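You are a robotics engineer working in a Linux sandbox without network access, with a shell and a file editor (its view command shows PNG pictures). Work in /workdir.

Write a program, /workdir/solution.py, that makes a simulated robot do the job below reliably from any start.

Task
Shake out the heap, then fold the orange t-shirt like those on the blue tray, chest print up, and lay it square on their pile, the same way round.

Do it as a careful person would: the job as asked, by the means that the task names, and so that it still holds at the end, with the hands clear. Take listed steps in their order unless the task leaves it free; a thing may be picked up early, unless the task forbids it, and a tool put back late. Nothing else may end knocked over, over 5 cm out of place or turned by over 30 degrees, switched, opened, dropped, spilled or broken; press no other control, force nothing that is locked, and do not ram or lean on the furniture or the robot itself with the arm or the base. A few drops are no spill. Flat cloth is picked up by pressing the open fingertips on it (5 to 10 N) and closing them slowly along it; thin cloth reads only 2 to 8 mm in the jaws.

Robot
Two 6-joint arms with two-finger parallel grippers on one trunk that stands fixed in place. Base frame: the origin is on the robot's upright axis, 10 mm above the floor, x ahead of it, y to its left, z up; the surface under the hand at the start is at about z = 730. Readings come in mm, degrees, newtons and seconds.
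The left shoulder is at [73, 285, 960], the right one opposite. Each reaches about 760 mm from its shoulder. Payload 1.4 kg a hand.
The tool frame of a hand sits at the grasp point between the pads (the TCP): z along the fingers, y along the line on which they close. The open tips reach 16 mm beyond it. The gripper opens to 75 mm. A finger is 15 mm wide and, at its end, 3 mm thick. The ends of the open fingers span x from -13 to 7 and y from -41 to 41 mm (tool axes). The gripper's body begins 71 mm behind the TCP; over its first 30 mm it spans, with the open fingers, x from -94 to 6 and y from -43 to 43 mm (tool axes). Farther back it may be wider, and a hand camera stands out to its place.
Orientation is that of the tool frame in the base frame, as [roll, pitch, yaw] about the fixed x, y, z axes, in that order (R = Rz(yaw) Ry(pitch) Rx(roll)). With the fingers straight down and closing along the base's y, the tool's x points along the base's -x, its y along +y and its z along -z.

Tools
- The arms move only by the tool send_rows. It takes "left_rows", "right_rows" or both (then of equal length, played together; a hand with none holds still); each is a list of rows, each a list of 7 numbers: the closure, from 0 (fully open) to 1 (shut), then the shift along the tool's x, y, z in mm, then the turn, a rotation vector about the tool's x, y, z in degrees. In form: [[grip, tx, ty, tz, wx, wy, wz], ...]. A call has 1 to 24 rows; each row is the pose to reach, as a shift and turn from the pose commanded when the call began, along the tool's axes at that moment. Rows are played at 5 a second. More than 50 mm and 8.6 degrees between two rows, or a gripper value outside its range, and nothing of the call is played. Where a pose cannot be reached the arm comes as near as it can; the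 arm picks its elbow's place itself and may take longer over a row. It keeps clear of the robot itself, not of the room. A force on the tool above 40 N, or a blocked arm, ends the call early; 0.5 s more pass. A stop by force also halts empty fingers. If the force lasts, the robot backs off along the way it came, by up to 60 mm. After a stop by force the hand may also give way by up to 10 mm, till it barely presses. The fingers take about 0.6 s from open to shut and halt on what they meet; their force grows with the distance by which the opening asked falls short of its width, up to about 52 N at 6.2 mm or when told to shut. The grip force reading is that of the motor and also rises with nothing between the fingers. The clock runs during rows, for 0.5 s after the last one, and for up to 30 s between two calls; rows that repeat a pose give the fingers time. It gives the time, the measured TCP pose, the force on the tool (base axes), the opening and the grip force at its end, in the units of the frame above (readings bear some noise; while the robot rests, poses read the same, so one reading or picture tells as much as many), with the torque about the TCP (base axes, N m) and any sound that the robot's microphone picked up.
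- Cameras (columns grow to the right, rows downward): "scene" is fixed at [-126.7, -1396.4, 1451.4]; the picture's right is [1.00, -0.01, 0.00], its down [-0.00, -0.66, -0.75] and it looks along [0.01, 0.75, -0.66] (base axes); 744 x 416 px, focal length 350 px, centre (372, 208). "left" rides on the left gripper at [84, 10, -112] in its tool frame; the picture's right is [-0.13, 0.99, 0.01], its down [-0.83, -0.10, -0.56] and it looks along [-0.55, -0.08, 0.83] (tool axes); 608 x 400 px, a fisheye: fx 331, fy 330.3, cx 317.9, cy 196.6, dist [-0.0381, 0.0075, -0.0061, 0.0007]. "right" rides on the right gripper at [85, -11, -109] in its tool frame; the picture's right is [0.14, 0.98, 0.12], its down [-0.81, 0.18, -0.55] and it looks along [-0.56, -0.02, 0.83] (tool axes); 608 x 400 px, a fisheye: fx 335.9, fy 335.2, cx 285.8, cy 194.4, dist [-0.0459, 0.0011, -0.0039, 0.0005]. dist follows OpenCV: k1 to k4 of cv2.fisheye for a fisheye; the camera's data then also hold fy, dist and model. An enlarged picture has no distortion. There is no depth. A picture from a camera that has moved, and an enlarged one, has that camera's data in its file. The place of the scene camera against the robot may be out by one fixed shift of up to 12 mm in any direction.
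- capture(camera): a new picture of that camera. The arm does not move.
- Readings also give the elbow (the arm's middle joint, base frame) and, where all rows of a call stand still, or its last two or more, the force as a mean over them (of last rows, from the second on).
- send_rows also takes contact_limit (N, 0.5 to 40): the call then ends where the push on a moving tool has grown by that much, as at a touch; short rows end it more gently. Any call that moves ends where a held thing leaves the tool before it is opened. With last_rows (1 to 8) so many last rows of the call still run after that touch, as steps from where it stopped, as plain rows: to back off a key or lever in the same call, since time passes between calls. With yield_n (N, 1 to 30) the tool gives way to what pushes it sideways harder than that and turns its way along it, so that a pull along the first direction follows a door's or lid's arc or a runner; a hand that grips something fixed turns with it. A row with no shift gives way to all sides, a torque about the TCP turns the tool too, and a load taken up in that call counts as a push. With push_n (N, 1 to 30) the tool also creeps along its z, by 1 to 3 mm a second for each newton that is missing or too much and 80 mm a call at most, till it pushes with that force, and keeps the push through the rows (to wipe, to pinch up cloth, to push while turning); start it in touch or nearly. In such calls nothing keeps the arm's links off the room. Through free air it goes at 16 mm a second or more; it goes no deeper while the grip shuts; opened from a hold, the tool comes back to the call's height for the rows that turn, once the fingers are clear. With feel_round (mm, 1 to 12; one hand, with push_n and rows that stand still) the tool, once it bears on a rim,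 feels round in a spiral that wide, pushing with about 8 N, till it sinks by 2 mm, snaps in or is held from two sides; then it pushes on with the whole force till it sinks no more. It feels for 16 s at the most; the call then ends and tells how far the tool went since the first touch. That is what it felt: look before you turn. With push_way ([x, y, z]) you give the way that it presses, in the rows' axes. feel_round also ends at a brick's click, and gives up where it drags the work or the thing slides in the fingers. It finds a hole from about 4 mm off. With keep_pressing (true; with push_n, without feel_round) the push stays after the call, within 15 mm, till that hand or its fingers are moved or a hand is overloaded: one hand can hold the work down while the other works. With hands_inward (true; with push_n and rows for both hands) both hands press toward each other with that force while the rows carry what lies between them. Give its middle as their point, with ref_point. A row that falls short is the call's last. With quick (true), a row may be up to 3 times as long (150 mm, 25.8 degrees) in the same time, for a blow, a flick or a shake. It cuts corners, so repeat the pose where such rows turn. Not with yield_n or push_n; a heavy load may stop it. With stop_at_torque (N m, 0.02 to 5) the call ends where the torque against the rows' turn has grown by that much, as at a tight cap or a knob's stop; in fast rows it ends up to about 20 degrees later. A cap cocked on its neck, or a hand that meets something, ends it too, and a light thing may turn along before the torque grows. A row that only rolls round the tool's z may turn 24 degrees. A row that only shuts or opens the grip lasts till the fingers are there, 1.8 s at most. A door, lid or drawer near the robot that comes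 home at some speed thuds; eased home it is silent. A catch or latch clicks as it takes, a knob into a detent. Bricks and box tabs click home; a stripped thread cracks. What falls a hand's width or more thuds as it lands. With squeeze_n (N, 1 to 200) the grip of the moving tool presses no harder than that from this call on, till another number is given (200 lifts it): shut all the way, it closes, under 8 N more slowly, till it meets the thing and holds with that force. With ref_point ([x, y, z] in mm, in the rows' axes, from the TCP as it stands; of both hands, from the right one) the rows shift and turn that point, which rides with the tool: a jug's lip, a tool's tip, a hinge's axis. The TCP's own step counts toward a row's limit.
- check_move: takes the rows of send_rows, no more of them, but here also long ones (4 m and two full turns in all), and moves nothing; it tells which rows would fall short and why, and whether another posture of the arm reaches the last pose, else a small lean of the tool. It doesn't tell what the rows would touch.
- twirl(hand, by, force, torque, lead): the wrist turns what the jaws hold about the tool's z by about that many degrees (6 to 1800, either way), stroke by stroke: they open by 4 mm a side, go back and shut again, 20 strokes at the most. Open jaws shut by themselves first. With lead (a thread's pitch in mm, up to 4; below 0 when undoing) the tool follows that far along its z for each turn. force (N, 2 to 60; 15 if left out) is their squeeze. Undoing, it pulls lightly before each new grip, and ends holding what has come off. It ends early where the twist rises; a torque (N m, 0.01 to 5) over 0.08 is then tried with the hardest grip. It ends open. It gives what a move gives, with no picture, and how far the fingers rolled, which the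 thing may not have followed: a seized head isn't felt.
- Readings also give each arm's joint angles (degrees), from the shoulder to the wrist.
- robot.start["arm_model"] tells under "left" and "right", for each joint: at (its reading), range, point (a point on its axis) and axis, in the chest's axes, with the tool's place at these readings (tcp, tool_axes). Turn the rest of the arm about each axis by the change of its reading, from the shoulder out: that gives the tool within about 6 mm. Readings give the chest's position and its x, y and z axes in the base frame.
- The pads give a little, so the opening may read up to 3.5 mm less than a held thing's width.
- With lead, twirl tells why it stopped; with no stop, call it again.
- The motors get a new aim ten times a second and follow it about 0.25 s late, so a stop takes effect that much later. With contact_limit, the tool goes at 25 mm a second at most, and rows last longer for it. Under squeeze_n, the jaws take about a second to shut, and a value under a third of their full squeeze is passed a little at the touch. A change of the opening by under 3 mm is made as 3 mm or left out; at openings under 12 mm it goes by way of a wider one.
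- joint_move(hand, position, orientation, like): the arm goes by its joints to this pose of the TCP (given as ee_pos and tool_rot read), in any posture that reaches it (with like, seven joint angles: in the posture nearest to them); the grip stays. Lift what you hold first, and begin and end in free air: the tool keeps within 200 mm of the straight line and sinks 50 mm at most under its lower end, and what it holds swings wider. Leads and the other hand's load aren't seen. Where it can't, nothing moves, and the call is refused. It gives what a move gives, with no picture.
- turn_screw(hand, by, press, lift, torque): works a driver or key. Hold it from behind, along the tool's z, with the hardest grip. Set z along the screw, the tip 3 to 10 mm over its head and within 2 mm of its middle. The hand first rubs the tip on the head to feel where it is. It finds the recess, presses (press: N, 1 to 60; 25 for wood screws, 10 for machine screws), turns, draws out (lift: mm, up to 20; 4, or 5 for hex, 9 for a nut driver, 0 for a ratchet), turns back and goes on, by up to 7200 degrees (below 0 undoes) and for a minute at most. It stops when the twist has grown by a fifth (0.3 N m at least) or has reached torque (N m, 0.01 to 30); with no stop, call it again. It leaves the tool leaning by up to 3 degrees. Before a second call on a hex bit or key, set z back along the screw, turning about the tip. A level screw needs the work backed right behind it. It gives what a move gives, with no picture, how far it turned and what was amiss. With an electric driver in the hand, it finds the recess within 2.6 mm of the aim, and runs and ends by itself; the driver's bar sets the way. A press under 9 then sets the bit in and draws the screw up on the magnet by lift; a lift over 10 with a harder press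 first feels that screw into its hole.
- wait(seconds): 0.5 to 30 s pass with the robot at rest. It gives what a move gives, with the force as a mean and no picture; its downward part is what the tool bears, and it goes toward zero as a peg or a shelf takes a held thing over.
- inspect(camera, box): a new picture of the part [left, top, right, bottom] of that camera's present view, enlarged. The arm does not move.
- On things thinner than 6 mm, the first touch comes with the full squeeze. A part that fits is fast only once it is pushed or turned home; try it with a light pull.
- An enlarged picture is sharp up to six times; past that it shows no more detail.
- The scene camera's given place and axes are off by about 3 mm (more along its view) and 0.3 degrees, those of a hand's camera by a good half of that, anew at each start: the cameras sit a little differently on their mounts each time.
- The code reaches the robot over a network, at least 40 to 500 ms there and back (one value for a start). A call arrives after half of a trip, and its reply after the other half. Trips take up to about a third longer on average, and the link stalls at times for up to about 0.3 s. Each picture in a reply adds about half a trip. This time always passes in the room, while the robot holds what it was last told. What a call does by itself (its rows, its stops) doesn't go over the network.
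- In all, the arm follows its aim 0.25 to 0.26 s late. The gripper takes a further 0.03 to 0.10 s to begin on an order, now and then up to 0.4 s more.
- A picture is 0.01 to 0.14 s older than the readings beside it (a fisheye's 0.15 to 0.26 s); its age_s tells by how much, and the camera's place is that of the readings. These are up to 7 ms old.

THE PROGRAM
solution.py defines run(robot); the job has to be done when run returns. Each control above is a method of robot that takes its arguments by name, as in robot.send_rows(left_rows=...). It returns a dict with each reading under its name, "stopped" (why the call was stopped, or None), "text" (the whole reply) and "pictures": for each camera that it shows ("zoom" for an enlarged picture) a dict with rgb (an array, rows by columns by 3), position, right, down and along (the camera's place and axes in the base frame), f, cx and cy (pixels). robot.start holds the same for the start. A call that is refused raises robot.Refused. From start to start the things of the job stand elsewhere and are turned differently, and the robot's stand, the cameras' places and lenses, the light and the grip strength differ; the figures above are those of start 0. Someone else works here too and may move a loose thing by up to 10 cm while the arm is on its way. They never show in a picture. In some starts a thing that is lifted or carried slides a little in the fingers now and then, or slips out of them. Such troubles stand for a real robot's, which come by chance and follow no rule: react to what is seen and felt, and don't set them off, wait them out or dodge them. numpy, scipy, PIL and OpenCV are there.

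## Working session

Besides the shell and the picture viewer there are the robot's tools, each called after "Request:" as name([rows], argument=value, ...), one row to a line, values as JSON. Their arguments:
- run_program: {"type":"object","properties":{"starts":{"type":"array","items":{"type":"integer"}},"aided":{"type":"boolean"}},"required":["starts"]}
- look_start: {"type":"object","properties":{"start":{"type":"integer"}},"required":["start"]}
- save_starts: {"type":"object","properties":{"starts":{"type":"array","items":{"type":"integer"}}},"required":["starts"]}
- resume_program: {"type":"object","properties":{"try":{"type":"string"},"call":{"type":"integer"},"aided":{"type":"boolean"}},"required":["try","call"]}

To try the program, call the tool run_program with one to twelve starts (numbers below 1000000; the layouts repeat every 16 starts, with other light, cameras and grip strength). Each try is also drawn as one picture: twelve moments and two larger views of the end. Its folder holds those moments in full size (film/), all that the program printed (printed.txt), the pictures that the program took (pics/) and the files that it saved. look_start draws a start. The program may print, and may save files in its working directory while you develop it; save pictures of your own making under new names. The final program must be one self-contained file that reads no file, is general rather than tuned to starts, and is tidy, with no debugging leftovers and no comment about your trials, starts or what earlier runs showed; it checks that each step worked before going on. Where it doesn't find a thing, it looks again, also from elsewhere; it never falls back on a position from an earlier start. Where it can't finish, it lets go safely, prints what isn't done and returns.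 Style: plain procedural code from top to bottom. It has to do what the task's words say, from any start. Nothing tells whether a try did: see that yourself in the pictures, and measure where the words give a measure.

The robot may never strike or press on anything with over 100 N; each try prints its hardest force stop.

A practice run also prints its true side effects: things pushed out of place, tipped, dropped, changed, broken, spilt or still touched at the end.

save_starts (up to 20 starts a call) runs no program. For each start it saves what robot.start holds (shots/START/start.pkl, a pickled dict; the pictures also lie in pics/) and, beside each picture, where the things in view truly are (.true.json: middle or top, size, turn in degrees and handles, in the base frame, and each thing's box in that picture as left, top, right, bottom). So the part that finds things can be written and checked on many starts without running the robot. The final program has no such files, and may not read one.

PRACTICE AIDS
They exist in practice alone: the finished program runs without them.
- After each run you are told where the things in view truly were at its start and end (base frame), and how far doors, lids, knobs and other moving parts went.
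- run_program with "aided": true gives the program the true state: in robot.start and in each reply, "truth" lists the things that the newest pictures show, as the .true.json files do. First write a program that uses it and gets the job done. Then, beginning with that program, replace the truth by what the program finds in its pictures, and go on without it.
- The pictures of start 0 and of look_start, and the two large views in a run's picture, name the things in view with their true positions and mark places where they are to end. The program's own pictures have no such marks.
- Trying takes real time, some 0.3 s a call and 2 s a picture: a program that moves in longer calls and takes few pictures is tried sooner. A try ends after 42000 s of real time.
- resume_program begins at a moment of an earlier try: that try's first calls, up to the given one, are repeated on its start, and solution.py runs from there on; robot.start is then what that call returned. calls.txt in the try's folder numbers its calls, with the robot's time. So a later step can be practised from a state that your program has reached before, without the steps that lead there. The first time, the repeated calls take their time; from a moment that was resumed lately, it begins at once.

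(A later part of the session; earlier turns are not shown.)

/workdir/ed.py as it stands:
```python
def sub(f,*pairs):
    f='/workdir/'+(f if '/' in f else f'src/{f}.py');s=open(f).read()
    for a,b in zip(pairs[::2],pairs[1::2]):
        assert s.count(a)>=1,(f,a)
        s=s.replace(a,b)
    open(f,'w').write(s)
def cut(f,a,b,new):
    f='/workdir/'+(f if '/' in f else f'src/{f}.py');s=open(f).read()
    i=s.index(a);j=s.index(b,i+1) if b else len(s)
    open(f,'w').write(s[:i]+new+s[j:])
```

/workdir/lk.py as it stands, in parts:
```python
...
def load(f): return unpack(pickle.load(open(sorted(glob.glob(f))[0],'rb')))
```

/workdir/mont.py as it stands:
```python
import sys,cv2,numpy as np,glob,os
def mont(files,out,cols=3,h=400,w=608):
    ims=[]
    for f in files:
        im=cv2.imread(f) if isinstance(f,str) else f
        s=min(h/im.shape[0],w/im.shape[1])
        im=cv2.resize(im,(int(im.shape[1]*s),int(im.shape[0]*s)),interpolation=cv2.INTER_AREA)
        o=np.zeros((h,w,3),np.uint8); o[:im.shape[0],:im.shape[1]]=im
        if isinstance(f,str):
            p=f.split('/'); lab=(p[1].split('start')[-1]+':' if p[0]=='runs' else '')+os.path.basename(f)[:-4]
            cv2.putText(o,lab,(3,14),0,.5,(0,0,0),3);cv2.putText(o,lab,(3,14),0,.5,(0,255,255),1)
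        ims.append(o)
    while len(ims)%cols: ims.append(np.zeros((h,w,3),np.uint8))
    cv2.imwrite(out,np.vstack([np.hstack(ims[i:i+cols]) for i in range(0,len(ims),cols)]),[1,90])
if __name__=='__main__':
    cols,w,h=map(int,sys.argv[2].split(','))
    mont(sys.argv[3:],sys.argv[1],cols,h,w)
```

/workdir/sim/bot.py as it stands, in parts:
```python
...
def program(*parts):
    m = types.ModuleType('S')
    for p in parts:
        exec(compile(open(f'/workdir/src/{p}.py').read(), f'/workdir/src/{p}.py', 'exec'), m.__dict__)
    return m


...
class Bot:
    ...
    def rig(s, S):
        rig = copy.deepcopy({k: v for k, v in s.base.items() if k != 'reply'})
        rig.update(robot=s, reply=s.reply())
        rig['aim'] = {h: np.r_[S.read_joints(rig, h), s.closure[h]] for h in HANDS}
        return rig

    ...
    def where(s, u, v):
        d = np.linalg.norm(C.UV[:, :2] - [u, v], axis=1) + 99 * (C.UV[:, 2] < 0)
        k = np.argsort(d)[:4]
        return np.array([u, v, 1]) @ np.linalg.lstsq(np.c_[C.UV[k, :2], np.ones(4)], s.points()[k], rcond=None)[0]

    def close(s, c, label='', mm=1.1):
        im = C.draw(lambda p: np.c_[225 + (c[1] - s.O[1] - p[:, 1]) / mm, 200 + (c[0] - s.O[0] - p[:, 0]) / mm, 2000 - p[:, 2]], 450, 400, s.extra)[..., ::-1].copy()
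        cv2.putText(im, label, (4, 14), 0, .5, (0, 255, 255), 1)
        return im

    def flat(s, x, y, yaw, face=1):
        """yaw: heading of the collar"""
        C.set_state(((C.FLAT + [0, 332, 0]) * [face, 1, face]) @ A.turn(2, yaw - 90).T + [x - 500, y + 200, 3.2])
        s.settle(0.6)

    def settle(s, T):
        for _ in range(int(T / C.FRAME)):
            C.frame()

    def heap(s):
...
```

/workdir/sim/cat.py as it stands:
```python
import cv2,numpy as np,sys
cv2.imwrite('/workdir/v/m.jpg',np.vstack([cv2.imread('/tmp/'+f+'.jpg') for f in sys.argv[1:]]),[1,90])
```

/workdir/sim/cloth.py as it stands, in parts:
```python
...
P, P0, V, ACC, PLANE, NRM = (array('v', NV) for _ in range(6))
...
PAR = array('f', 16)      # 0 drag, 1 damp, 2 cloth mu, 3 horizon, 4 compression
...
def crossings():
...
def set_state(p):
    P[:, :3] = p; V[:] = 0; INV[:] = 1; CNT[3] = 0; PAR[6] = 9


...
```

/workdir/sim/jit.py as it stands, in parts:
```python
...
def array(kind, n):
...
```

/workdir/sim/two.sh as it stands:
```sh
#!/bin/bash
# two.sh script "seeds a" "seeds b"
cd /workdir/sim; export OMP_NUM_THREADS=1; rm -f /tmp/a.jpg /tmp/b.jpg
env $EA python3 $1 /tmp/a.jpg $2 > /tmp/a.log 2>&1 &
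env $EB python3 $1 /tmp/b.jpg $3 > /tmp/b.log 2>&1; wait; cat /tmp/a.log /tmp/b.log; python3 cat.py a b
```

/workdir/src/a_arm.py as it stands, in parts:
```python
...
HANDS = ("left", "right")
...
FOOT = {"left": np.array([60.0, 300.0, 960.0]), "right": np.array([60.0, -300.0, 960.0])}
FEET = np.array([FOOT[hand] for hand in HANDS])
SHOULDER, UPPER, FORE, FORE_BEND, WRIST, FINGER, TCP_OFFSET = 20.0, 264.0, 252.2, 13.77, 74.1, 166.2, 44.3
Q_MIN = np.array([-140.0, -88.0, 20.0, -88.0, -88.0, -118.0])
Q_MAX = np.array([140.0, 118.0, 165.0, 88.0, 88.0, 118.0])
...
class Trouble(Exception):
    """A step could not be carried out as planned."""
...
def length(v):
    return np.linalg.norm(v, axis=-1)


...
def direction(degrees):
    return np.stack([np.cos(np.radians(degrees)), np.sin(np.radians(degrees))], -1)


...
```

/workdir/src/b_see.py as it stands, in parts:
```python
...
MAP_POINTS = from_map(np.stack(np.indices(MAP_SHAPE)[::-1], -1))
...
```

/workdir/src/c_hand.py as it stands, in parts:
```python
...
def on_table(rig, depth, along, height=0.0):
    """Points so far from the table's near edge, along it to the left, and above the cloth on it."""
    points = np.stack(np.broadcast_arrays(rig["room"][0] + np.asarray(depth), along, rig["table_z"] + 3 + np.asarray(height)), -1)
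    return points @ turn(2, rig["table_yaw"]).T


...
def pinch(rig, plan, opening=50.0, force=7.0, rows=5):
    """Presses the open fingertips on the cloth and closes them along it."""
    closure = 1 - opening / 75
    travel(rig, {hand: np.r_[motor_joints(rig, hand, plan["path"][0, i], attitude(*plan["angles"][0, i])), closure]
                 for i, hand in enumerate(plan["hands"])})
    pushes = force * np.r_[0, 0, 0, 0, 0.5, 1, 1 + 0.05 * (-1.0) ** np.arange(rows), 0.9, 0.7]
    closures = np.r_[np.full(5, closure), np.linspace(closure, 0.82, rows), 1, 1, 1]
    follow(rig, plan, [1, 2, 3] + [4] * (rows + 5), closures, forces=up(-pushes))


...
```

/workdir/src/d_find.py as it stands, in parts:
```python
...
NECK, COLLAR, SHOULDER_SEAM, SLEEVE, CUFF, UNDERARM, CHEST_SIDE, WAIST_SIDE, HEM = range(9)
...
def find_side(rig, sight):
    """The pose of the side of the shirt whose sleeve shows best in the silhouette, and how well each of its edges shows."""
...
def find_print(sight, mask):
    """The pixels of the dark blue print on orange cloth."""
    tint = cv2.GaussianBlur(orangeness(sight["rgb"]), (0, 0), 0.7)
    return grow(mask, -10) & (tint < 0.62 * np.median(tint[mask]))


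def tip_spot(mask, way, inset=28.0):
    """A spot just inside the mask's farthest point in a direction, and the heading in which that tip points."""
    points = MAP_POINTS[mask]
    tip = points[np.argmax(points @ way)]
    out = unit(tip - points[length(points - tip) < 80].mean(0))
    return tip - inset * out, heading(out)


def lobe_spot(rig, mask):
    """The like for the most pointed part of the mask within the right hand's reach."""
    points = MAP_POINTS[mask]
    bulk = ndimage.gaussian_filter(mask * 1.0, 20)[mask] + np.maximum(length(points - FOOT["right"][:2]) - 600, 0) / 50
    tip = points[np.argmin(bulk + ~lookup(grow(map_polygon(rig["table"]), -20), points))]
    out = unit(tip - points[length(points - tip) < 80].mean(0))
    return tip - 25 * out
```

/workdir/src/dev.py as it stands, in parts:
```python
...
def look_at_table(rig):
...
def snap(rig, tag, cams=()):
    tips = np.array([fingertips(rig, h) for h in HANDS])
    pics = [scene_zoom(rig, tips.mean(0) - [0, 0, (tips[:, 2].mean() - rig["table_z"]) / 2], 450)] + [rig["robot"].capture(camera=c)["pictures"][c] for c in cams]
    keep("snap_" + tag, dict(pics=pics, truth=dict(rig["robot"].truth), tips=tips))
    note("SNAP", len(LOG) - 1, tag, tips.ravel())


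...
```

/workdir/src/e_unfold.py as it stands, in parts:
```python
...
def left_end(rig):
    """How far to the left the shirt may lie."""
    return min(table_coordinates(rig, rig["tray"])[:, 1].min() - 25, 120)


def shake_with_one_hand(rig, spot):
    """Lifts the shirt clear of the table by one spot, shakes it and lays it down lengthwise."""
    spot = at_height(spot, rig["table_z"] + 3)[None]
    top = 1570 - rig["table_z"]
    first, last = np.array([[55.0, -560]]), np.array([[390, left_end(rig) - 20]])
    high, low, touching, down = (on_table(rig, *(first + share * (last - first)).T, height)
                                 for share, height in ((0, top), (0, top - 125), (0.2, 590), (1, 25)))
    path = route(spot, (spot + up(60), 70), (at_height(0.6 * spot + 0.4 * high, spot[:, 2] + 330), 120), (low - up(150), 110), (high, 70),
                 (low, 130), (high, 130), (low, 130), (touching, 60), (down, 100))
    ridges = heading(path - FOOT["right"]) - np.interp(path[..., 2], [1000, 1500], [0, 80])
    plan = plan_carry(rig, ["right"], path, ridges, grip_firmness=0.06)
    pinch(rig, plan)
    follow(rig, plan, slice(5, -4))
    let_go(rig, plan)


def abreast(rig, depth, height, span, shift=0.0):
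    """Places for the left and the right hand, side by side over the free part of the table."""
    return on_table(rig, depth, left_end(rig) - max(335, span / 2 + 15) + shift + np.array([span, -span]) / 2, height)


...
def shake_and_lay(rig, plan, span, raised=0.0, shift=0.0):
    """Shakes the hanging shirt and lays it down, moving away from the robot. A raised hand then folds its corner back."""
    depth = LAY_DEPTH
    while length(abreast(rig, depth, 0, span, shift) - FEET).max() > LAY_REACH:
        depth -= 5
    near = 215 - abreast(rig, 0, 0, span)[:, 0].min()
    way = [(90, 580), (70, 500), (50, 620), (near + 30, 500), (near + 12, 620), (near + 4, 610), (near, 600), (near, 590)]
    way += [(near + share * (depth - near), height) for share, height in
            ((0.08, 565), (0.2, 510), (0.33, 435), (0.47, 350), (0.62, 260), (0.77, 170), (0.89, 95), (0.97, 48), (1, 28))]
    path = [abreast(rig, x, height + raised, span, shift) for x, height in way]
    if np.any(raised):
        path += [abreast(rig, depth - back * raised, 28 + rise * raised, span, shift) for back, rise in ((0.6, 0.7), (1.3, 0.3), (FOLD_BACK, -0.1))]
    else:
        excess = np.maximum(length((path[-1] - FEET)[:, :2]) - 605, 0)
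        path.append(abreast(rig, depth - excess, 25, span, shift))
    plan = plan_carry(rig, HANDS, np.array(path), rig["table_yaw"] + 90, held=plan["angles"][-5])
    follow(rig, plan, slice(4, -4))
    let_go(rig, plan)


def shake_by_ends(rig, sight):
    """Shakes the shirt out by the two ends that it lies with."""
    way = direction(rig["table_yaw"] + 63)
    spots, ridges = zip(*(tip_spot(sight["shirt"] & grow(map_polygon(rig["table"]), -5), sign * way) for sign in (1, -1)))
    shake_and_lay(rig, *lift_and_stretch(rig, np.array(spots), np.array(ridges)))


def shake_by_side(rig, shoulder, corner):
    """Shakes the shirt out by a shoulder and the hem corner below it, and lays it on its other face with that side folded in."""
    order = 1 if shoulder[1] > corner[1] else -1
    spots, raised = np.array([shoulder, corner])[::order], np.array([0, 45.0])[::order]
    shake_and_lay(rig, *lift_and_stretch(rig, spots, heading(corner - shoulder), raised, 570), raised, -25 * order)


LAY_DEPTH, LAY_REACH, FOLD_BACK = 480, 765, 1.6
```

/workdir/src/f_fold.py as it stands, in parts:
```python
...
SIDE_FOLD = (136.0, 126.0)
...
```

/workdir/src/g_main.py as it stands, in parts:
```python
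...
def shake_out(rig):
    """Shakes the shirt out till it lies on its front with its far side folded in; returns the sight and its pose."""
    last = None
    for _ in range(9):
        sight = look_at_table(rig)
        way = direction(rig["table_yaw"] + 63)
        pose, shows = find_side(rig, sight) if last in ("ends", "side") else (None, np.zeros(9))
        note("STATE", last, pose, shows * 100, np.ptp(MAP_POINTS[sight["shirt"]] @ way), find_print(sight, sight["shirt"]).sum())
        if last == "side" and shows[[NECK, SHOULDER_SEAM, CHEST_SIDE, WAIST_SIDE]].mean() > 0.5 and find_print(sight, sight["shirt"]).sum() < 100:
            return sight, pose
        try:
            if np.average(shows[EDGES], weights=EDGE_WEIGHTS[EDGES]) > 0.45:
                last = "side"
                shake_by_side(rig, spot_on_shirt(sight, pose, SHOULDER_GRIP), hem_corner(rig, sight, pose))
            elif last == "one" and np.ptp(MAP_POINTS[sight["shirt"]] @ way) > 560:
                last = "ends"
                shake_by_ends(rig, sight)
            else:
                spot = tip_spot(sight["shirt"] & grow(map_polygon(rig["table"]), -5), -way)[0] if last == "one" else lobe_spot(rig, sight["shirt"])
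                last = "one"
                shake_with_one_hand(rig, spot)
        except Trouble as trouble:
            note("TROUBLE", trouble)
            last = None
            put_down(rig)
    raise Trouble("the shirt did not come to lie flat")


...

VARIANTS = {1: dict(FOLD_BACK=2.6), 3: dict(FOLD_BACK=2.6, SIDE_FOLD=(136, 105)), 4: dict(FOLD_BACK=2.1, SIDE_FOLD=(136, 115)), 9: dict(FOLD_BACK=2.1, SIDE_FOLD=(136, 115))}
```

View /workdir/v/m.jpg

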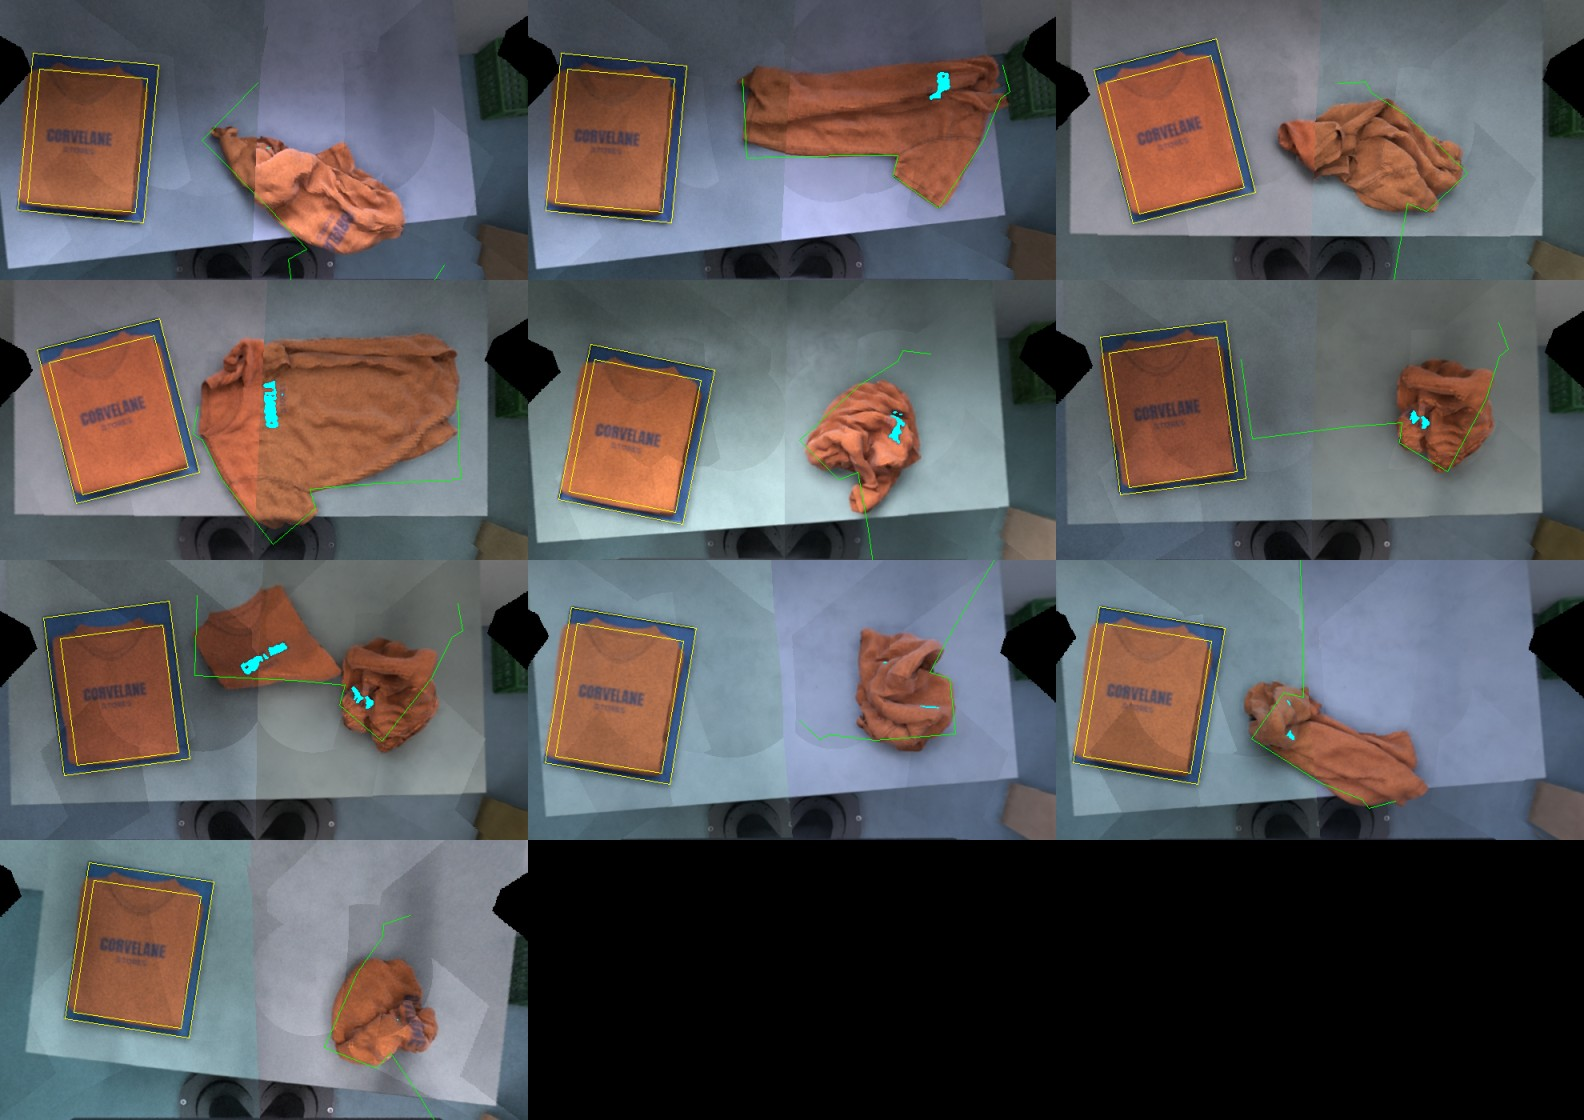

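```bash
cd /workdir && sed -n 60,202p src/e3.py; cat sim/u1.py; cat sim/g1.py
```

```text
    plan = plan_carry(rig, HANDS, path, np.vstack([ridges] + [[0, 0]] * 7), np.r_[3, np.zeros(6), 1], release=False)
    note("TWO", tag, spots, ridges, lay, how, plan["room"])
    if plan["room"][:-4].min() < -15:
        raise Trouble("no room")
    pinch(rig, plan, **how)
    follow(rig, plan, slice(5, -4))
    want = d
    for _ in range(6):
        got = length(fingertips(rig, "left") - fingertips(rig, "right"))
        note("  spread", want, got)
        if want - got > 30 or want >= limit:
            break
        new = min(want + 100, limit)
        plan = plan_carry(rig, HANDS, np.array([pair(rig, 340, 620, w) for w in ((want + new) / 2, new)]), 0, 1, plan["axes"][-5], False)
        follow(rig, plan, [4, 5])
        want = new
    d = got - 10
    snap(rig, tag + "_taut", ("scene", "left", "right"))
    shake = [(340, 620), (440, 540), (330, 630), (440, 540), (330, 630)]
    if lay == "out":
        way = shake + [(290, 660), (290, 660), (290, 620), (290, 560), (350, 490), (420, 420), (490, 350), (550, 270), (590, 160), (620, 70), (630, 25)]
    else:
        way = shake + [(285, 680), (255, 690), (255, 690), (255, 670), (340, 560), (470, 518), (605, 495), (549, 620), (610, 505), (620, 369), (560, 260), (470, 160), (380, 80), (300, 25)]
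    path = np.array([pair(rig, x, h, min(d, np.interp(h, [100, 400], [720, 900]))) for x, h in way])
    plan = plan_carry(rig, HANDS, path, 0, 1, plan["axes"][-5])
    note(plan["room"])
    follow(rig, plan, slice(4, -4))
    snap(rig, tag + "_laid")
    let_go(rig, plan)


def heap_lane(rig, n):
    how = {0: dict(opening=55), 1: dict(opening=40), 2: dict(opening=70), 6: dict(opening=55, rows=3)}[n]
    sight = look(rig, "heap")
    strip(rig, *lobe_spot(sight["shirt"]), False, "s1", **how)
    sight = look(rig, "s1")
    u = unit([170, 560.])
    strip(rig, *tip_spot(sight["shirt"] & grow(map_polygon(rig["table"]), -5), -u), True, "s2", **how)
    sight = look(rig, "s2")
    m = sight["shirt"] & grow(map_polygon(rig["table"]), -5)
    (a, ra), (b, rb) = tip_spot(m, u), tip_spot(m, -u)
    two_hands(rig, np.array([a, b]), [ra, rb], "out", "d3", **how)
    sight = look(rig, "d3")
    m = sight["shirt"] & grow(map_polygon(rig["table"]), -5)
    (a, ra), (b, rb), (c, rc) = tip_spot(m, [0, 1]), tip_spot(m, [0, -1]), tip_spot(m, [-1, 0])
    if length(c - b) > 280 and length(c - FOOT["left"][:2]) < 630:
        two_hands(rig, np.array([c, b]), [rc, rb], "fling" if n in (0, 1) else "out", "a4", **how)
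    else:
        two_hands(rig, np.array([a, c]), [ra, rc], "fling" if n in (0, 1) else "out", "a4", **how)
    sight = look(rig, "a4")
    m = sight["shirt"] & grow(map_polygon(rig["table"]), -5)
    pts = MAP_POINTS[m]
    own = np.array(rig["robot"].truth["orange t-shirt"]["own_corners"])[:, :2]
    cand = []
    for p in own:
        p = pts[np.argmin(length(pts - p))]
        out = unit(p - pts[length(pts - p) < 80].mean(0))
        cand.append((p - 30 * out, heading(out), ndimage.gaussian_filter(m * 1.0, 15)[m][np.argmin(length(pts - p))]))
    best = None
    for i in range(4):
        for j in range(4):
            a, b = cand[i][0], cand[j][0]
            if i != j and length(a - FOOT["left"][:2]) < 640 and length(b - FOOT["right"][:2]) < 640 and length(a - b) > 230 and a[1] > b[1] - 30:
                score = (3 if {i, j} == {0, 1} else 2.6 if {i, j} == {2, 3} else 1) - 4 * (cand[i][2] + cand[j][2])
                if best is None or score > best[0]:
                    best = (score, i, j)
    note("best", best)
    _, i, j = best
    two_hands(rig, np.array([cand[i][0], cand[j][0]]), [cand[i][1], cand[j][1]], "fling", "a5", **how)
    look(rig, "a5")


def pile_lane(rig, n):
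    name = "folded orange t-shirt"
    how = dict(opening=55, force=5) if n == 4 else dict(opening=70, force=8)
    def frame():
        t = rig["robot"].truth[name]
        note("PILE", t, rig["robot"].truth.get(name + "2"), rig["robot"].truth.get("shirt tray"))
        c = np.array(t["corners"])
        c = c[np.argsort(c[:, 0])]
        near, far = c[:2][np.argsort(-c[:2, 1])], c[2:][np.argsort(-c[2:, 1])]
        return near, far, at_height(unit(far.mean(0) - near.mean(0)), 0)
    look(rig, "pile")
    near, far, u = frame()
    z = near[:, 2].mean() - 5
    near[:, 2] = far[:, 2] = z
    v = np.array([-u[1], u[0], 0])
    spots = near + 35 * u + np.outer([-25, 25], v)
    sm = max(s for s in range(0, 320, 5) if length((spots[1] + s * u - FOOT["right"])[:2]) < 745)
    way = [(0, 0), (0, 50), (30, 150), (60, 260), (30, 360), (sm - 280, 380), (sm - 280, 380), (sm - 280, 380), (sm - 140, 380), (sm, 360), (sm, 300), (sm - 30, 170), (sm / 2 - 10, 80), (0, 10)]
    plan = plan_carry(rig, HANDS, np.array([spots + s * u + [0, 0, h] for s, h in way]), heading(v), 3)
    note("P1", sm, plan["room"])
    pinch(rig, plan, **how)
    snap(rig, "p1_pinched", ("left", "right"), name)
    follow(rig, plan, slice(5, 11))
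    snap(rig, "p1_up", ("scene", "left", "right"), name)
    follow(rig, plan, slice(11, -4))
    snap(rig, "p1_down", ("scene", "left", "right"), name)
    let_go(rig, plan)
    look(rig, "p1")
    near2, far2, u2 = frame()
    spot = near2.mean(0) + 35 * u2
    spot[2] = z
    goal = near.mean(0) + 35 * u
    path = route(spot[None], (spot[None] + [0, 0, 50], 60), ((goal + 300 * u + [0, 0, 380])[None], 100))
    k = len(path)
    path = np.vstack([path, route(path[-1], ((goal + 300 * u + [0, 0, 310])[None], 80), (goal[None] + [0, 0, 10], 80))[1:]])
    plan = plan_carry(rig, ["left"], path, heading(v), 3)
    note("P2", plan["room"])
    pinch(rig, plan, **how)
    follow(rig, plan, slice(5, k + 4))
    snap(rig, "p2_up", ("scene", "left"), name)
    follow(rig, plan, slice(k + 4, -4))
    let_go(rig, plan)
    look(rig, "p2")
    near2, far2, u2 = frame()
    spot = far2[1] - 30 * u2 + 30 * v
    spot[2] = z
    path = route(spot[None], (spot[None] + [0, 0, 50], 60), (np.array([[420, 200, 1430.]]), 110))
    k = len(path)
    path = np.vstack([path, route(path[-1], (np.array([[300, 0, 1400.]]), 80), (np.array([[700, 0, 900.]]), 100))[1:]])
    plan = plan_carry(rig, ["left"], path, 0, 0)
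    note("P3", plan["room"])
    pinch(rig, plan, **how)
    follow(rig, plan, slice(5, k + 4))
    snap(rig, "p3_up", ("scene", "left"), name)
    follow(rig, plan, slice(k + 4, -4))
    let_go(rig, plan)
    look(rig, "p3")
    frame()


def run(robot):
    rig = new_rig(robot)
    n = which_start(robot)
    note("start", n)
    survey(rig)
    keep("rig", rig)
    try:
        (pile_lane if n in (4, 7) else heap_lane)(rig, n)
    except Exception:
        note(traceback.format_exc())
    repl(rig, n)
import time,sys
from bot import *
from mont import mont
S=program('a_arm','b_see','c_hand','d_find','e_unfold')
np.set_printoptions(precision=0,suppress=True,linewidth=200)
pc=S.plan_carry
def spy(*a,**k):
    t=time.time();p=pc(*a,**k);print('plan',len(p['path']),round(p['cost']),p['room'].min().round(),p['room'].argmin(),p['angles'][4].ravel(),p['angles'][-5].ravel(),np.abs(np.diff(p['angles'],axis=0)).max().round(),round(time.time()-t,2));return p
S.plan_carry=spy
ims=[]
for seed in map(int,sys.argv[2:]):
    b=Bot(seed);b.heap();rig=b.rig(S)
    def look():
        s=S.overview(rig);ims.append(s['rgb'][130:470,240:690,::-1].copy());print(C.crossings(),round(b.active));C.PAR[6]=9;return s
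    s=look();S.shake_with_one_hand(rig,S.lobe_spot(rig,s['shirt']))
    s=look();S.shake_with_one_hand(rig,S.tip_spot(s['shirt'],S.direction(rig['table_yaw']-108))[0])
    s=look();S.shake_by_ends(rig,s)
    s=look();t=time.time();pose,shows=S.find_side(rig,s);print(pose,shows*100,time.time()-t)
    cv2.polylines(ims[-1],[(S.to_map(S.placed(pose,S.HALF_OUTLINE))-[240,130]).astype(np.int32)],False,(0,255,0))
mont(ims,sys.argv[1],4,272,360)
import time,sys
from bot import *
from mont import mont
S=program('a_arm','b_see','c_hand','d_find','e_unfold','f_fold')
np.set_printoptions(precision=0,suppress=True,linewidth=200)
for k,v in os.environ.items():
    if k.startswith('S_'):setattr(S,k[2:],eval(v))
pc=S.plan_carry
def spy(*a,**k):
    p=pc(*a,**k)
    if len(p['path'])>11:print('plan',len(p['path']),round(p['cost']),p['room'].min().round(),p['room'].argmin(),p['angles'][4].ravel(),p['angles'][-5].ravel(),np.abs(np.diff(p['angles'],axis=0)).max().round())
    return p
S.plan_carry=spy
ims=[];films=[]
for seed in map(int,sys.argv[2:]):
  try:
    b=Bot(seed,film=C.env('FILM',0));rig=b.rig(S);b.view=dict(az=-75,el=20,mm=2.4,at=(0,100,220));b.film=films
    b.flat(580,-240,90 if seed%2 else -90)
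    def look(c=(500,-230),mm=1.8):
        s=S.look_at_table(rig);ims.append(b.close(c,f'{seed} {C.crossings()}',mm));C.PAR[6]=9;return s
    s=S.look_at_table(rig);pose,shows=S.find_side(rig,s)
    if S.direction(pose[2]+90*pose[3])[0]>0:pose[3]*=-1
    S.shake_by_side(rig,S.spot_on_shirt(s,pose,S.SHOULDER_GRIP),S.hem_corner(rig,s,pose))
    s=look();pose,shows=S.find_side(rig,s);print(shows*100)
    u,v=S.unplaced(pose,S.MAP_POINTS[s['shirt']]).T;print('far',np.array([u[abs(v-x)<5].min() for x in range(70,660,60)]))
    S.fold_near_side(rig,s,pose)
    s=look();st=S.measure(s['shirt'],pose[2]);print(st['length'].round(),st['sides'][:,::6])
    S.pull_nearer(rig,st)
    s=look();st=S.measure(s['shirt'],pose[2])
    S.fold_in_half(rig,st)
    s=look((400,-50),1.2);pk=S.measure(s['shirt'],90);print(pk['length'].round(),pk['sides'][:,::6])
    b.base['room'][7:10]=[500,340,-22];b.pile_yaw=-22;b.pile[:2]=[500,340];b.world()
    s=S.look_at_table(rig);pile=S.find_pile(rig,s['views']);print(pile['pose'],pile['length'].round(),pile['width'].round())
    S.lay_on_pile(rig,pk,pile,seed%2)
    s=look(b.pile,1.2)
  except Exception as e:
    short_errors(*sys.exc_info())
    while len(ims)%5:ims.append(b.top())
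mont(ims,sys.argv[1],5,285,320)
if films:mont(films,sys.argv[1][:-4]+'f.jpg',10,160,180)
```

```bash
cd /workdir && export OMP_NUM_THREADS=1 && ls sim/data | tr '\n' ' ' && python3 - <<'E'
from ed import *
sub('e_unfold','''    first, last = np.array([[55.0, -560]]), np.array([[390, left_end(rig) - 20]])
''','''    first, last = np.array([[55.0, -560]]), np.array([[360.0, left_end(rig) - 20]])
    while length(on_table(rig, *last[0]) - FOOT["right"]) > 735:
        last -= [8, 3]
''','''    near = 215 - abreast(rig, 0, 0, span)[:, 0].min()
    way = [(90, 580), (70, 500), (50, 620), (near + 30, 500), (near + 12, 620), (near + 4, 610), (near, 600), (near, 590)]
    way += [(near + share * (depth - near), height) for share, height in
            ((0.08, 565), (0.2, 510), (0.33, 435), (0.47, 350), (0.62, 260), (0.77, 170), (0.89, 95), (0.97, 48), (1, 28))]
''','''    near = NEAR - abreast(rig, 0, 0, span)[:, 0].min()
    way = [(near + share * (90 - near), height) for share, height in SHAKE]
    way += [(near + share * (depth - near), height) for share, height in LAY]
''','LAY_DEPTH, LAY_REACH, FOLD_BACK = 480, 765, 1.6','''LAY_DEPTH, LAY_REACH, FOLD_BACK, NEAR = 480, 765, 1.6, 215
SHAKE = ((1, 580), (0.8, 500), (0.6, 620), (0.3, 500), (0.1, 620), (0.03, 610), (0, 600), (0, 590))
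LAY = ((0.08, 565), (0.2, 510), (0.33, 435), (0.47, 350), (0.62, 260), (0.77, 170), (0.89, 95), (0.97, 48), (1, 28))''')
E
cat > sim/l1.py <<'E'
import time,sys
from bot import *
from mont import mont
S=program('a_arm','b_see','c_hand','d_find','e_unfold','f_fold')
np.set_printoptions(precision=0,suppress=True,linewidth=200)
V=eval(open('/tmp/variants.py').read())
base={k:getattr(S,k) for v in V for k in v}
ims=[]
for seed in map(int,sys.argv[2:]):
  out=[]
  for v in V:
    S.__dict__.update(base);S.__dict__.update(v)
    b=Bot(seed);rig=b.rig(S)
    if os.environ.get('OP')=='ends':
        f=f'data/strip{seed}.npy'
        if not os.path.exists(f):
            b.heap();s=S.look_at_table(rig);S.shake_with_one_hand(rig,S.lobe_spot(rig,s['shirt']))
            s=S.look_at_table(rig);S.shake_with_one_hand(rig,S.tip_spot(s['shirt'],S.direction(rig['table_yaw']-117))[0]);S.look_at_table(rig)
            np.save(f,C.P[:,:3])
        C.set_state(np.load(f));b.settle(.2);s=S.look_at_table(rig)
        try:S.shake_by_ends(rig,s)
        except Exception as e:print(e)
    else:
        b.flat(500,-240,90 if seed%2 else -90)
        sd=1 if b.where(140,300)[0]<500 else -1
        try:S.shake_by_side(rig,b.where(142*sd,72)[:2],b.where(182*sd,647)[:2])
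        except Exception as e:print(e)
    s=S.look_at_table(rig);pose,shows=S.find_side(rig,s);out.append(shows[2:8].mean()*100)
    ims.append(b.close((480,-230),f'{seed} {C.crossings()}',1.9));C.PAR[6]=9
  print(seed,np.array(out),flush=True)
mont(ims,sys.argv[1],2*len(V),178,200)
E
cat > /tmp/variants.py <<'E'
[{},
dict(NEAR=280,SHAKE=((0.6,600),(0.2,510),(0,630),(0,510),(0,630),(0,630),(0,620),(0,600),(0,570)),LAY=((0.05,540),(0.17,490),(0.33,420),(0.5,345),(0.66,265),(0.8,170),(0.9,95),(0.97,48),(1,28))),
dict(NEAR=230,SHAKE=((0.6,600),(0.2,510),(0,630),(0,510),(0,630),(0,630),(0,620),(0,600),(0,580),(0,560)),LAY=((0.04,545),(0.12,525),(0.21,500),(0.3,470),(0.4,425),(0.51,360),(0.64,275),(0.78,175),(0.89,95),(0.97,48),(1,28))),
dict(NEAR=230,SHAKE=((0.8,585),(0.6,590),(0.4,590),(0.2,590),(0,580),(0,560)),LAY=((0.04,540),(0.14,510),(0.26,470),(0.38,420),(0.51,355),(0.64,275),(0.78,175),(0.89,95),(0.97,48),(1,28))),
]
E
time OP=ends sim/two.sh l1.py "1 2 3 4" "5 6 7 8"; cp v/m.jpg v/m1.jpg;  time OP=side sim/two.sh l1.py "1 2" "3 4"
```

```text
ends0.npy ends1.npy ends3.npy ends4.npy ends5.npy ends6.npy ends7.npy s1680_2_1.npy s1680_2_10.npy s1680_2_11.npy s1680_2_12.npy s1680_2_2.npy s1680_2_3.npy s1680_2_4.npy s1680_2_5.npy s1680_2_6.npy s1680_2_7.npy s1680_2_8.npy s1680_2_9.npy s1680_3_1.npy s1680_3_10.npy s1680_3_11.npy s1680_3_12.npy s1680_3_2.npy s1680_3_3.npy s1680_3_4.npy s1680_3_5.npy s1680_3_6.npy s1680_3_7.npy s1680_3_8.npy s1680_3_9.npy 1 [48. 64. 73. 44.]
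2 [42. 57. 75. 49.]
3 [74. 67. 47. 52.]
4 [41. 53. 44. 54.]
5 [35. 38. 36. 31.]
6 [49. 43. 47. 44.]
7 [38. 46. 32. 44.]
left hand out of reach row 16 [717. 131. 782.] [-17.  88.  13.  43.  -5.  88.]
a move ended early (it fell short)
8 [43. 45. 51. 67.]
1 [93. 68. 74. 50.]
2 [51. 48. 49. 86.]
3 [92. 91. 74. 48.]
4 [46. 83. 63. 80.]
real	4m45.233s
user	8m44.005s
sys	0m2.612s

real	1m17.326s
user	2m28.766s
sys	0m0.737s
```

View /workdir/v/m1.jpg

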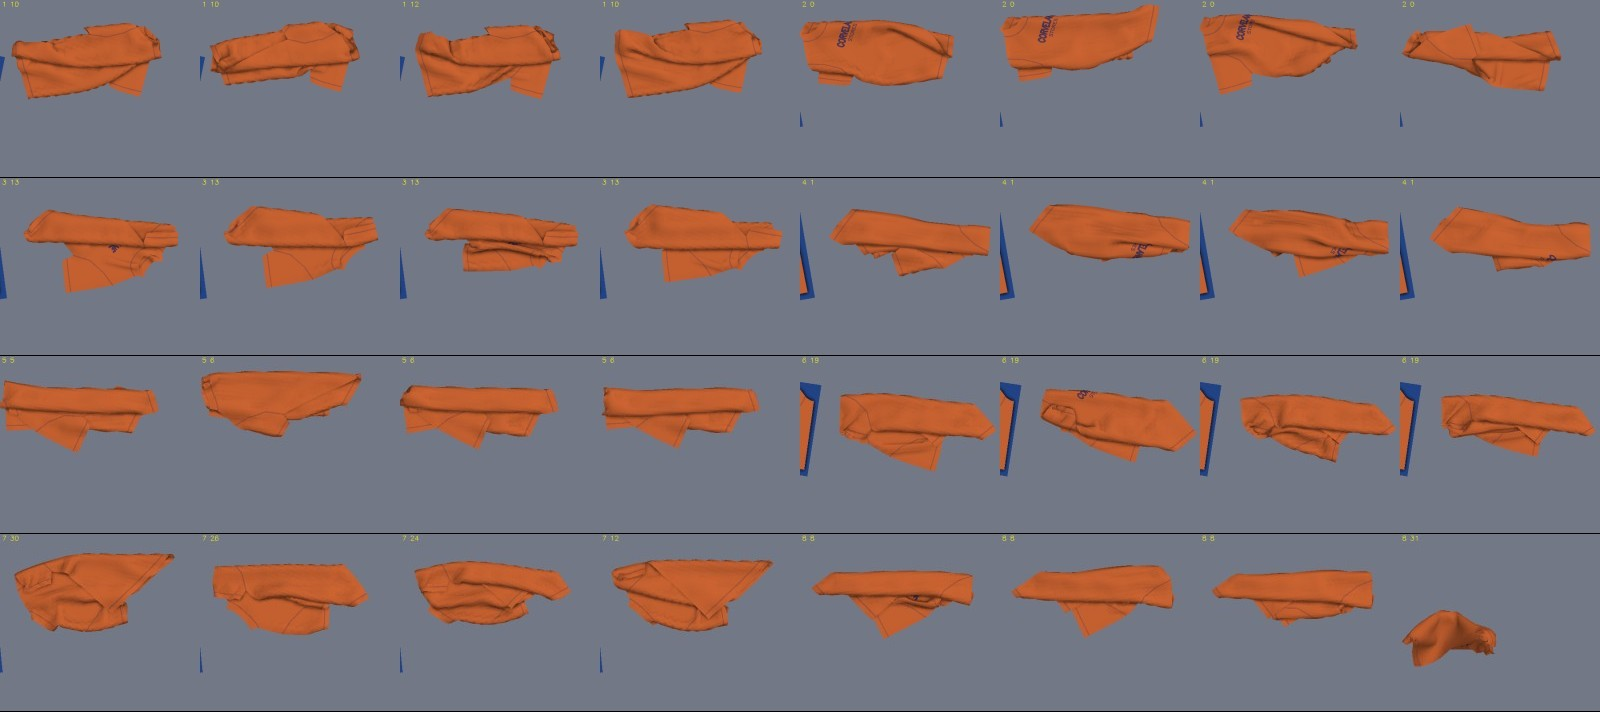

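View /workdir/v/m.jpg

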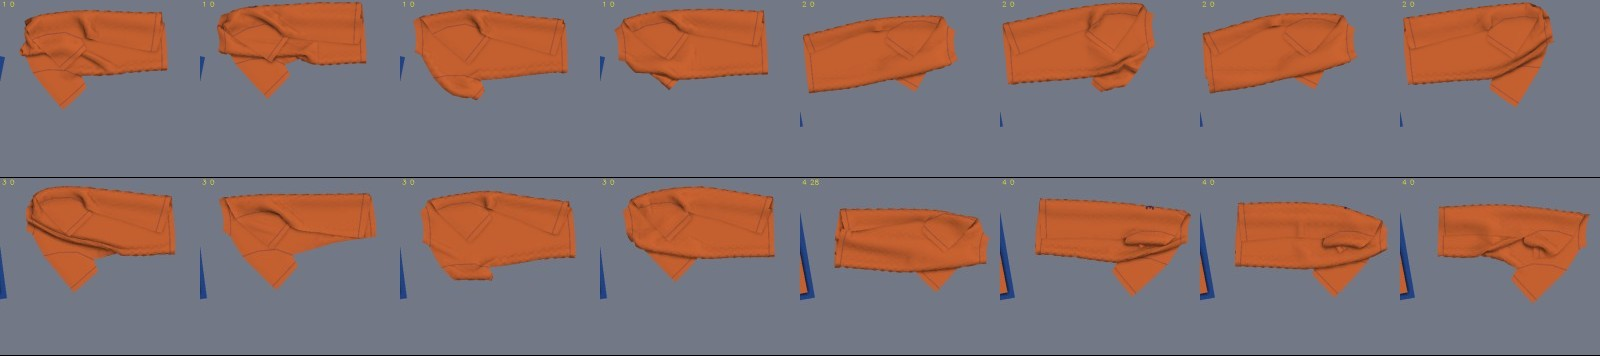

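```bash
cd /workdir && export OMP_NUM_THREADS=1 && python3 - <<'E'
from ed import *
sub('a_arm','-88.0, 20.0,','-88.0, 25.0,')
sub('e_unfold','''    else:
        excess = np.maximum(length((path[-1] - FEET)[:, :2]) - 605, 0)
        path.append(abreast(rig, depth - excess, 25, span, shift))
''','','.max() > LAY_REACH:','.max() > (LAY_REACH if np.any(raised) else 685):','480, 765, 1.6, 215','480, 755, 1.6, 215')
sub('c_hand','''    closure = 1 - opening / 75
    travel''','''    if plan["room"][4] < -12:
        raise Trouble("the spot to pinch is out of reach")
    closure = 1 - opening / 75
    travel''')
sub('g_main','''    for _ in range(9):
        sight''','''    for count in range(9):
        sight''','''        if last == "side" and shows[[NECK, SHOULDER_SEAM, CHEST_SIDE, WAIST_SIDE]].mean() > 0.5 and find_print(sight, sight["shirt"]).sum() < 100:''',
'''        if last == "side" and (count > 5 or shows[[NECK, SHOULDER_SEAM, CHEST_SIDE, WAIST_SIDE]].mean() > 0.5 and find_print(sight, sight["shirt"]).sum() < 100):''',
'''            elif last == "one" and np.ptp(MAP_POINTS[sight["shirt"]] @ way) > 560:''','''            elif last == "one" and np.ptp(MAP_POINTS[sight["shirt"]] @ way) > (600 if count < 2 else 520):''')
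cut('g_main','VARIANTS = {',None,'''LAY_B = dict(NEAR=280, SHAKE=((0.6,600),(0.2,510),(0,630),(0,510),(0,630),(0,630),(0,620),(0,600),(0,570)),LAY=((0.05,540),(0.17,490),(0.33,420),(0.5,345),(0.66,265),(0.8,170),(0.9,95),(0.97,48),(1,28)))
LAY_C = dict(NEAR=230, SHAKE=((0.6,600),(0.2,510),(0,630),(0,510),(0,630),(0,630),(0,620),(0,600),(0,580),(0,560)),LAY=((0.04,545),(0.12,525),(0.21,500),(0.3,470),(0.4,425),(0.51,360),(0.64,275),(0.78,175),(0.89,95),(0.97,48),(1,28)))
VARIANTS = {0: dict(LAY_B), 1: dict(LAY_C, FOLD_BACK=2.6), 3: dict(LAY_B, FOLD_BACK=2.6, SIDE_FOLD=(136, 105)), 4: dict(FOLD_BACK=2.1, SIDE_FOLD=(136, 115)), 9: dict(LAY_C, FOLD_BACK=2.1, SIDE_FOLD=(136, 115))}
''')
open('src/dev.py','a').write('''

plain_shake_and_lay = shake_and_lay


def shake_and_lay(rig, *a):
    snap(rig, "taut", HANDS)
    plain_shake_and_lay(rig, *a)
''')
E
./build.sh src/a_arm.py src/b_see.py src/c_hand.py src/d_find.py src/e_unfold.py src/f_fold.py src/dev.py src/g_main.py; time sim/two.sh m1.py "2" "3" | cut -c1-200
```

```text
STATE None None [0. 0. 0. 0. 0. 0. 0. 0. 0.] 296.28544435478153 0
STATE one None [0. 0. 0. 0. 0. 0. 0. 0. 0.] 686.4549690601661 0
plan shake_by_ends 16 210 2.0 4 [-139.  -37.    0.   63.   -1.   -0.] [-105.  -12.   63.   83.   -4.  -60.] 12.0
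plan shake_by_ends 25 355 -2.0 11 [-97. -10.  67.  84.  -0. -69.] [-85.  11.  16.  92.   0. -30.] 19.0
STATE ends [ 822. -473.  113.    1.] [ 35.  98. 100.  93.  89.  62.  40.  91.  37.] 671.6608317680173 0
plan shake_by_side 16 1691 -29.0 15 [-66.  10.   0. -51.  44.   0.] [-87.  72.  50. -88.  10.  66.] 29.0
STATE side [ 837. -347.  117.    1.] [14.  0. 11. 99. 96. 79. 49.  0.  0.] 564.1533087955623 120
plan shake_by_side 16 2095 -33.0 15 [-72.  11.   0. -45.  44.   0.] [-91.  68.  53. -86.   9.  65.] 25.0
STATE side [540. -26. 340.  -1.] [66. 28. 98. 84. 47.  0. 15.  0.  0.] 558.1931885403187 0
STATE one None [0. 0. 0. 0. 0. 0. 0. 0. 0.] 556.3155406778907 251
STATE ends [653. 176. 282.  -1.] [81. 50. 78.  1. 57. 88. 87.  9.  0.] 521.7472286508925 0
plan shake_by_side 16 1263 -21.0 15 [-75.  11.   0. -55.  42.   0.] [-91.  56.  47. -88.   5.  72.] 21.0
plan shake_by_side 11 244 -4.0 10 [-91.  56.  47. -89.   5.  74.] [-91.  34.  61. -90.  -0.  77.] 13.0
STATE side [ 581. -143.  347.   -1.] [68. 46. 99. 74. 88.  0.  0.  0.  0.] 564.826482582976 0
plan fold_near_side 18 2096721 -316.0 4 [-12.  73. -27. -16.  47.  -0.] [ 30.  62. -54. -63.  38.  61.] 30.0
h(rig, plan, **how)
    ~~~~~^^^^^^^^^^^^^^^^^^
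  File "/workdir/src/c_hand.py", line 112, in pinch
    raise Trouble("the spot to pinch is out of reach")
S.Trouble: the spot to pinch is out of reach

TRAY [599. 242.  11.] [538. 194.  -4.] [481. 377.] 10.999777202314528
TRAY [461. 355.] -4.393665645666433
plan slide 14 52 2.0 13 [-4.  6.  0.] [11. 18.  7.] 10.0
TRAY [481. 377.] 10.961061767193172
STATE None None [0. 0. 0. 0. 0. 0. 0. 0. 0.] 429.9032921584936 0
STATE one None [0. 0. 0. 0. 0. 0. 0. 0. 0.] 667.494172405442 0
STATE ends [462.   5. 311.  -1.] [ 88.  91. 100.  99. 100.  99.  20.   0.   0.] 610.6048236876157 0
plan shake_by_side 16 1958 -23.0 15 [-62.  18.   0. -57.  39.   0.] [-100.   53.   53.  -92.    7.   73.] 39.0
plan shake_by_side 11 378 -9.0 10 [-100.   52.   53.  -93.    7.   74.] [-97.  31.  63. -95.   1.  78.] 13.0
STATE side [683.  97. 275.  -1.] [37. 76. 82. 92. 87. 68. 92. 91. 70.] 682.4869487654689 0
plan fold_near_side 18 2168 -24.0 13 [-86.  11.   0.  91. -11.   0.] [-124.   29.   71.   87.   -8.  -25.] 16.0
plan fold_in_half 26 362 -3.0 0 [-160.   11.    0.   20.   -5.    0.] [-179.   -4.    3.    1.    2.   38.] 24.0
out of reach: arms meet, row 7
^^^^^^^^^^^^^^^
  File "/workdir/src/a_arm.py", line 210, in play
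    raise Trouble(f"a move ended early ({rig['reply']['stopped'] or 'it fell short'})")
S.Trouble: a move ended early (it fell short)

TRAY [609. 205.   8.] [537. 160.  -9.] [519. 350.] 7.572822870212247
TRAY [493. 325.] -9.500769126960764
TRAY [519. 350.] 7.572822870212247
real	1m5.890s
user	1m49.505s
sys	0m0.744s
```

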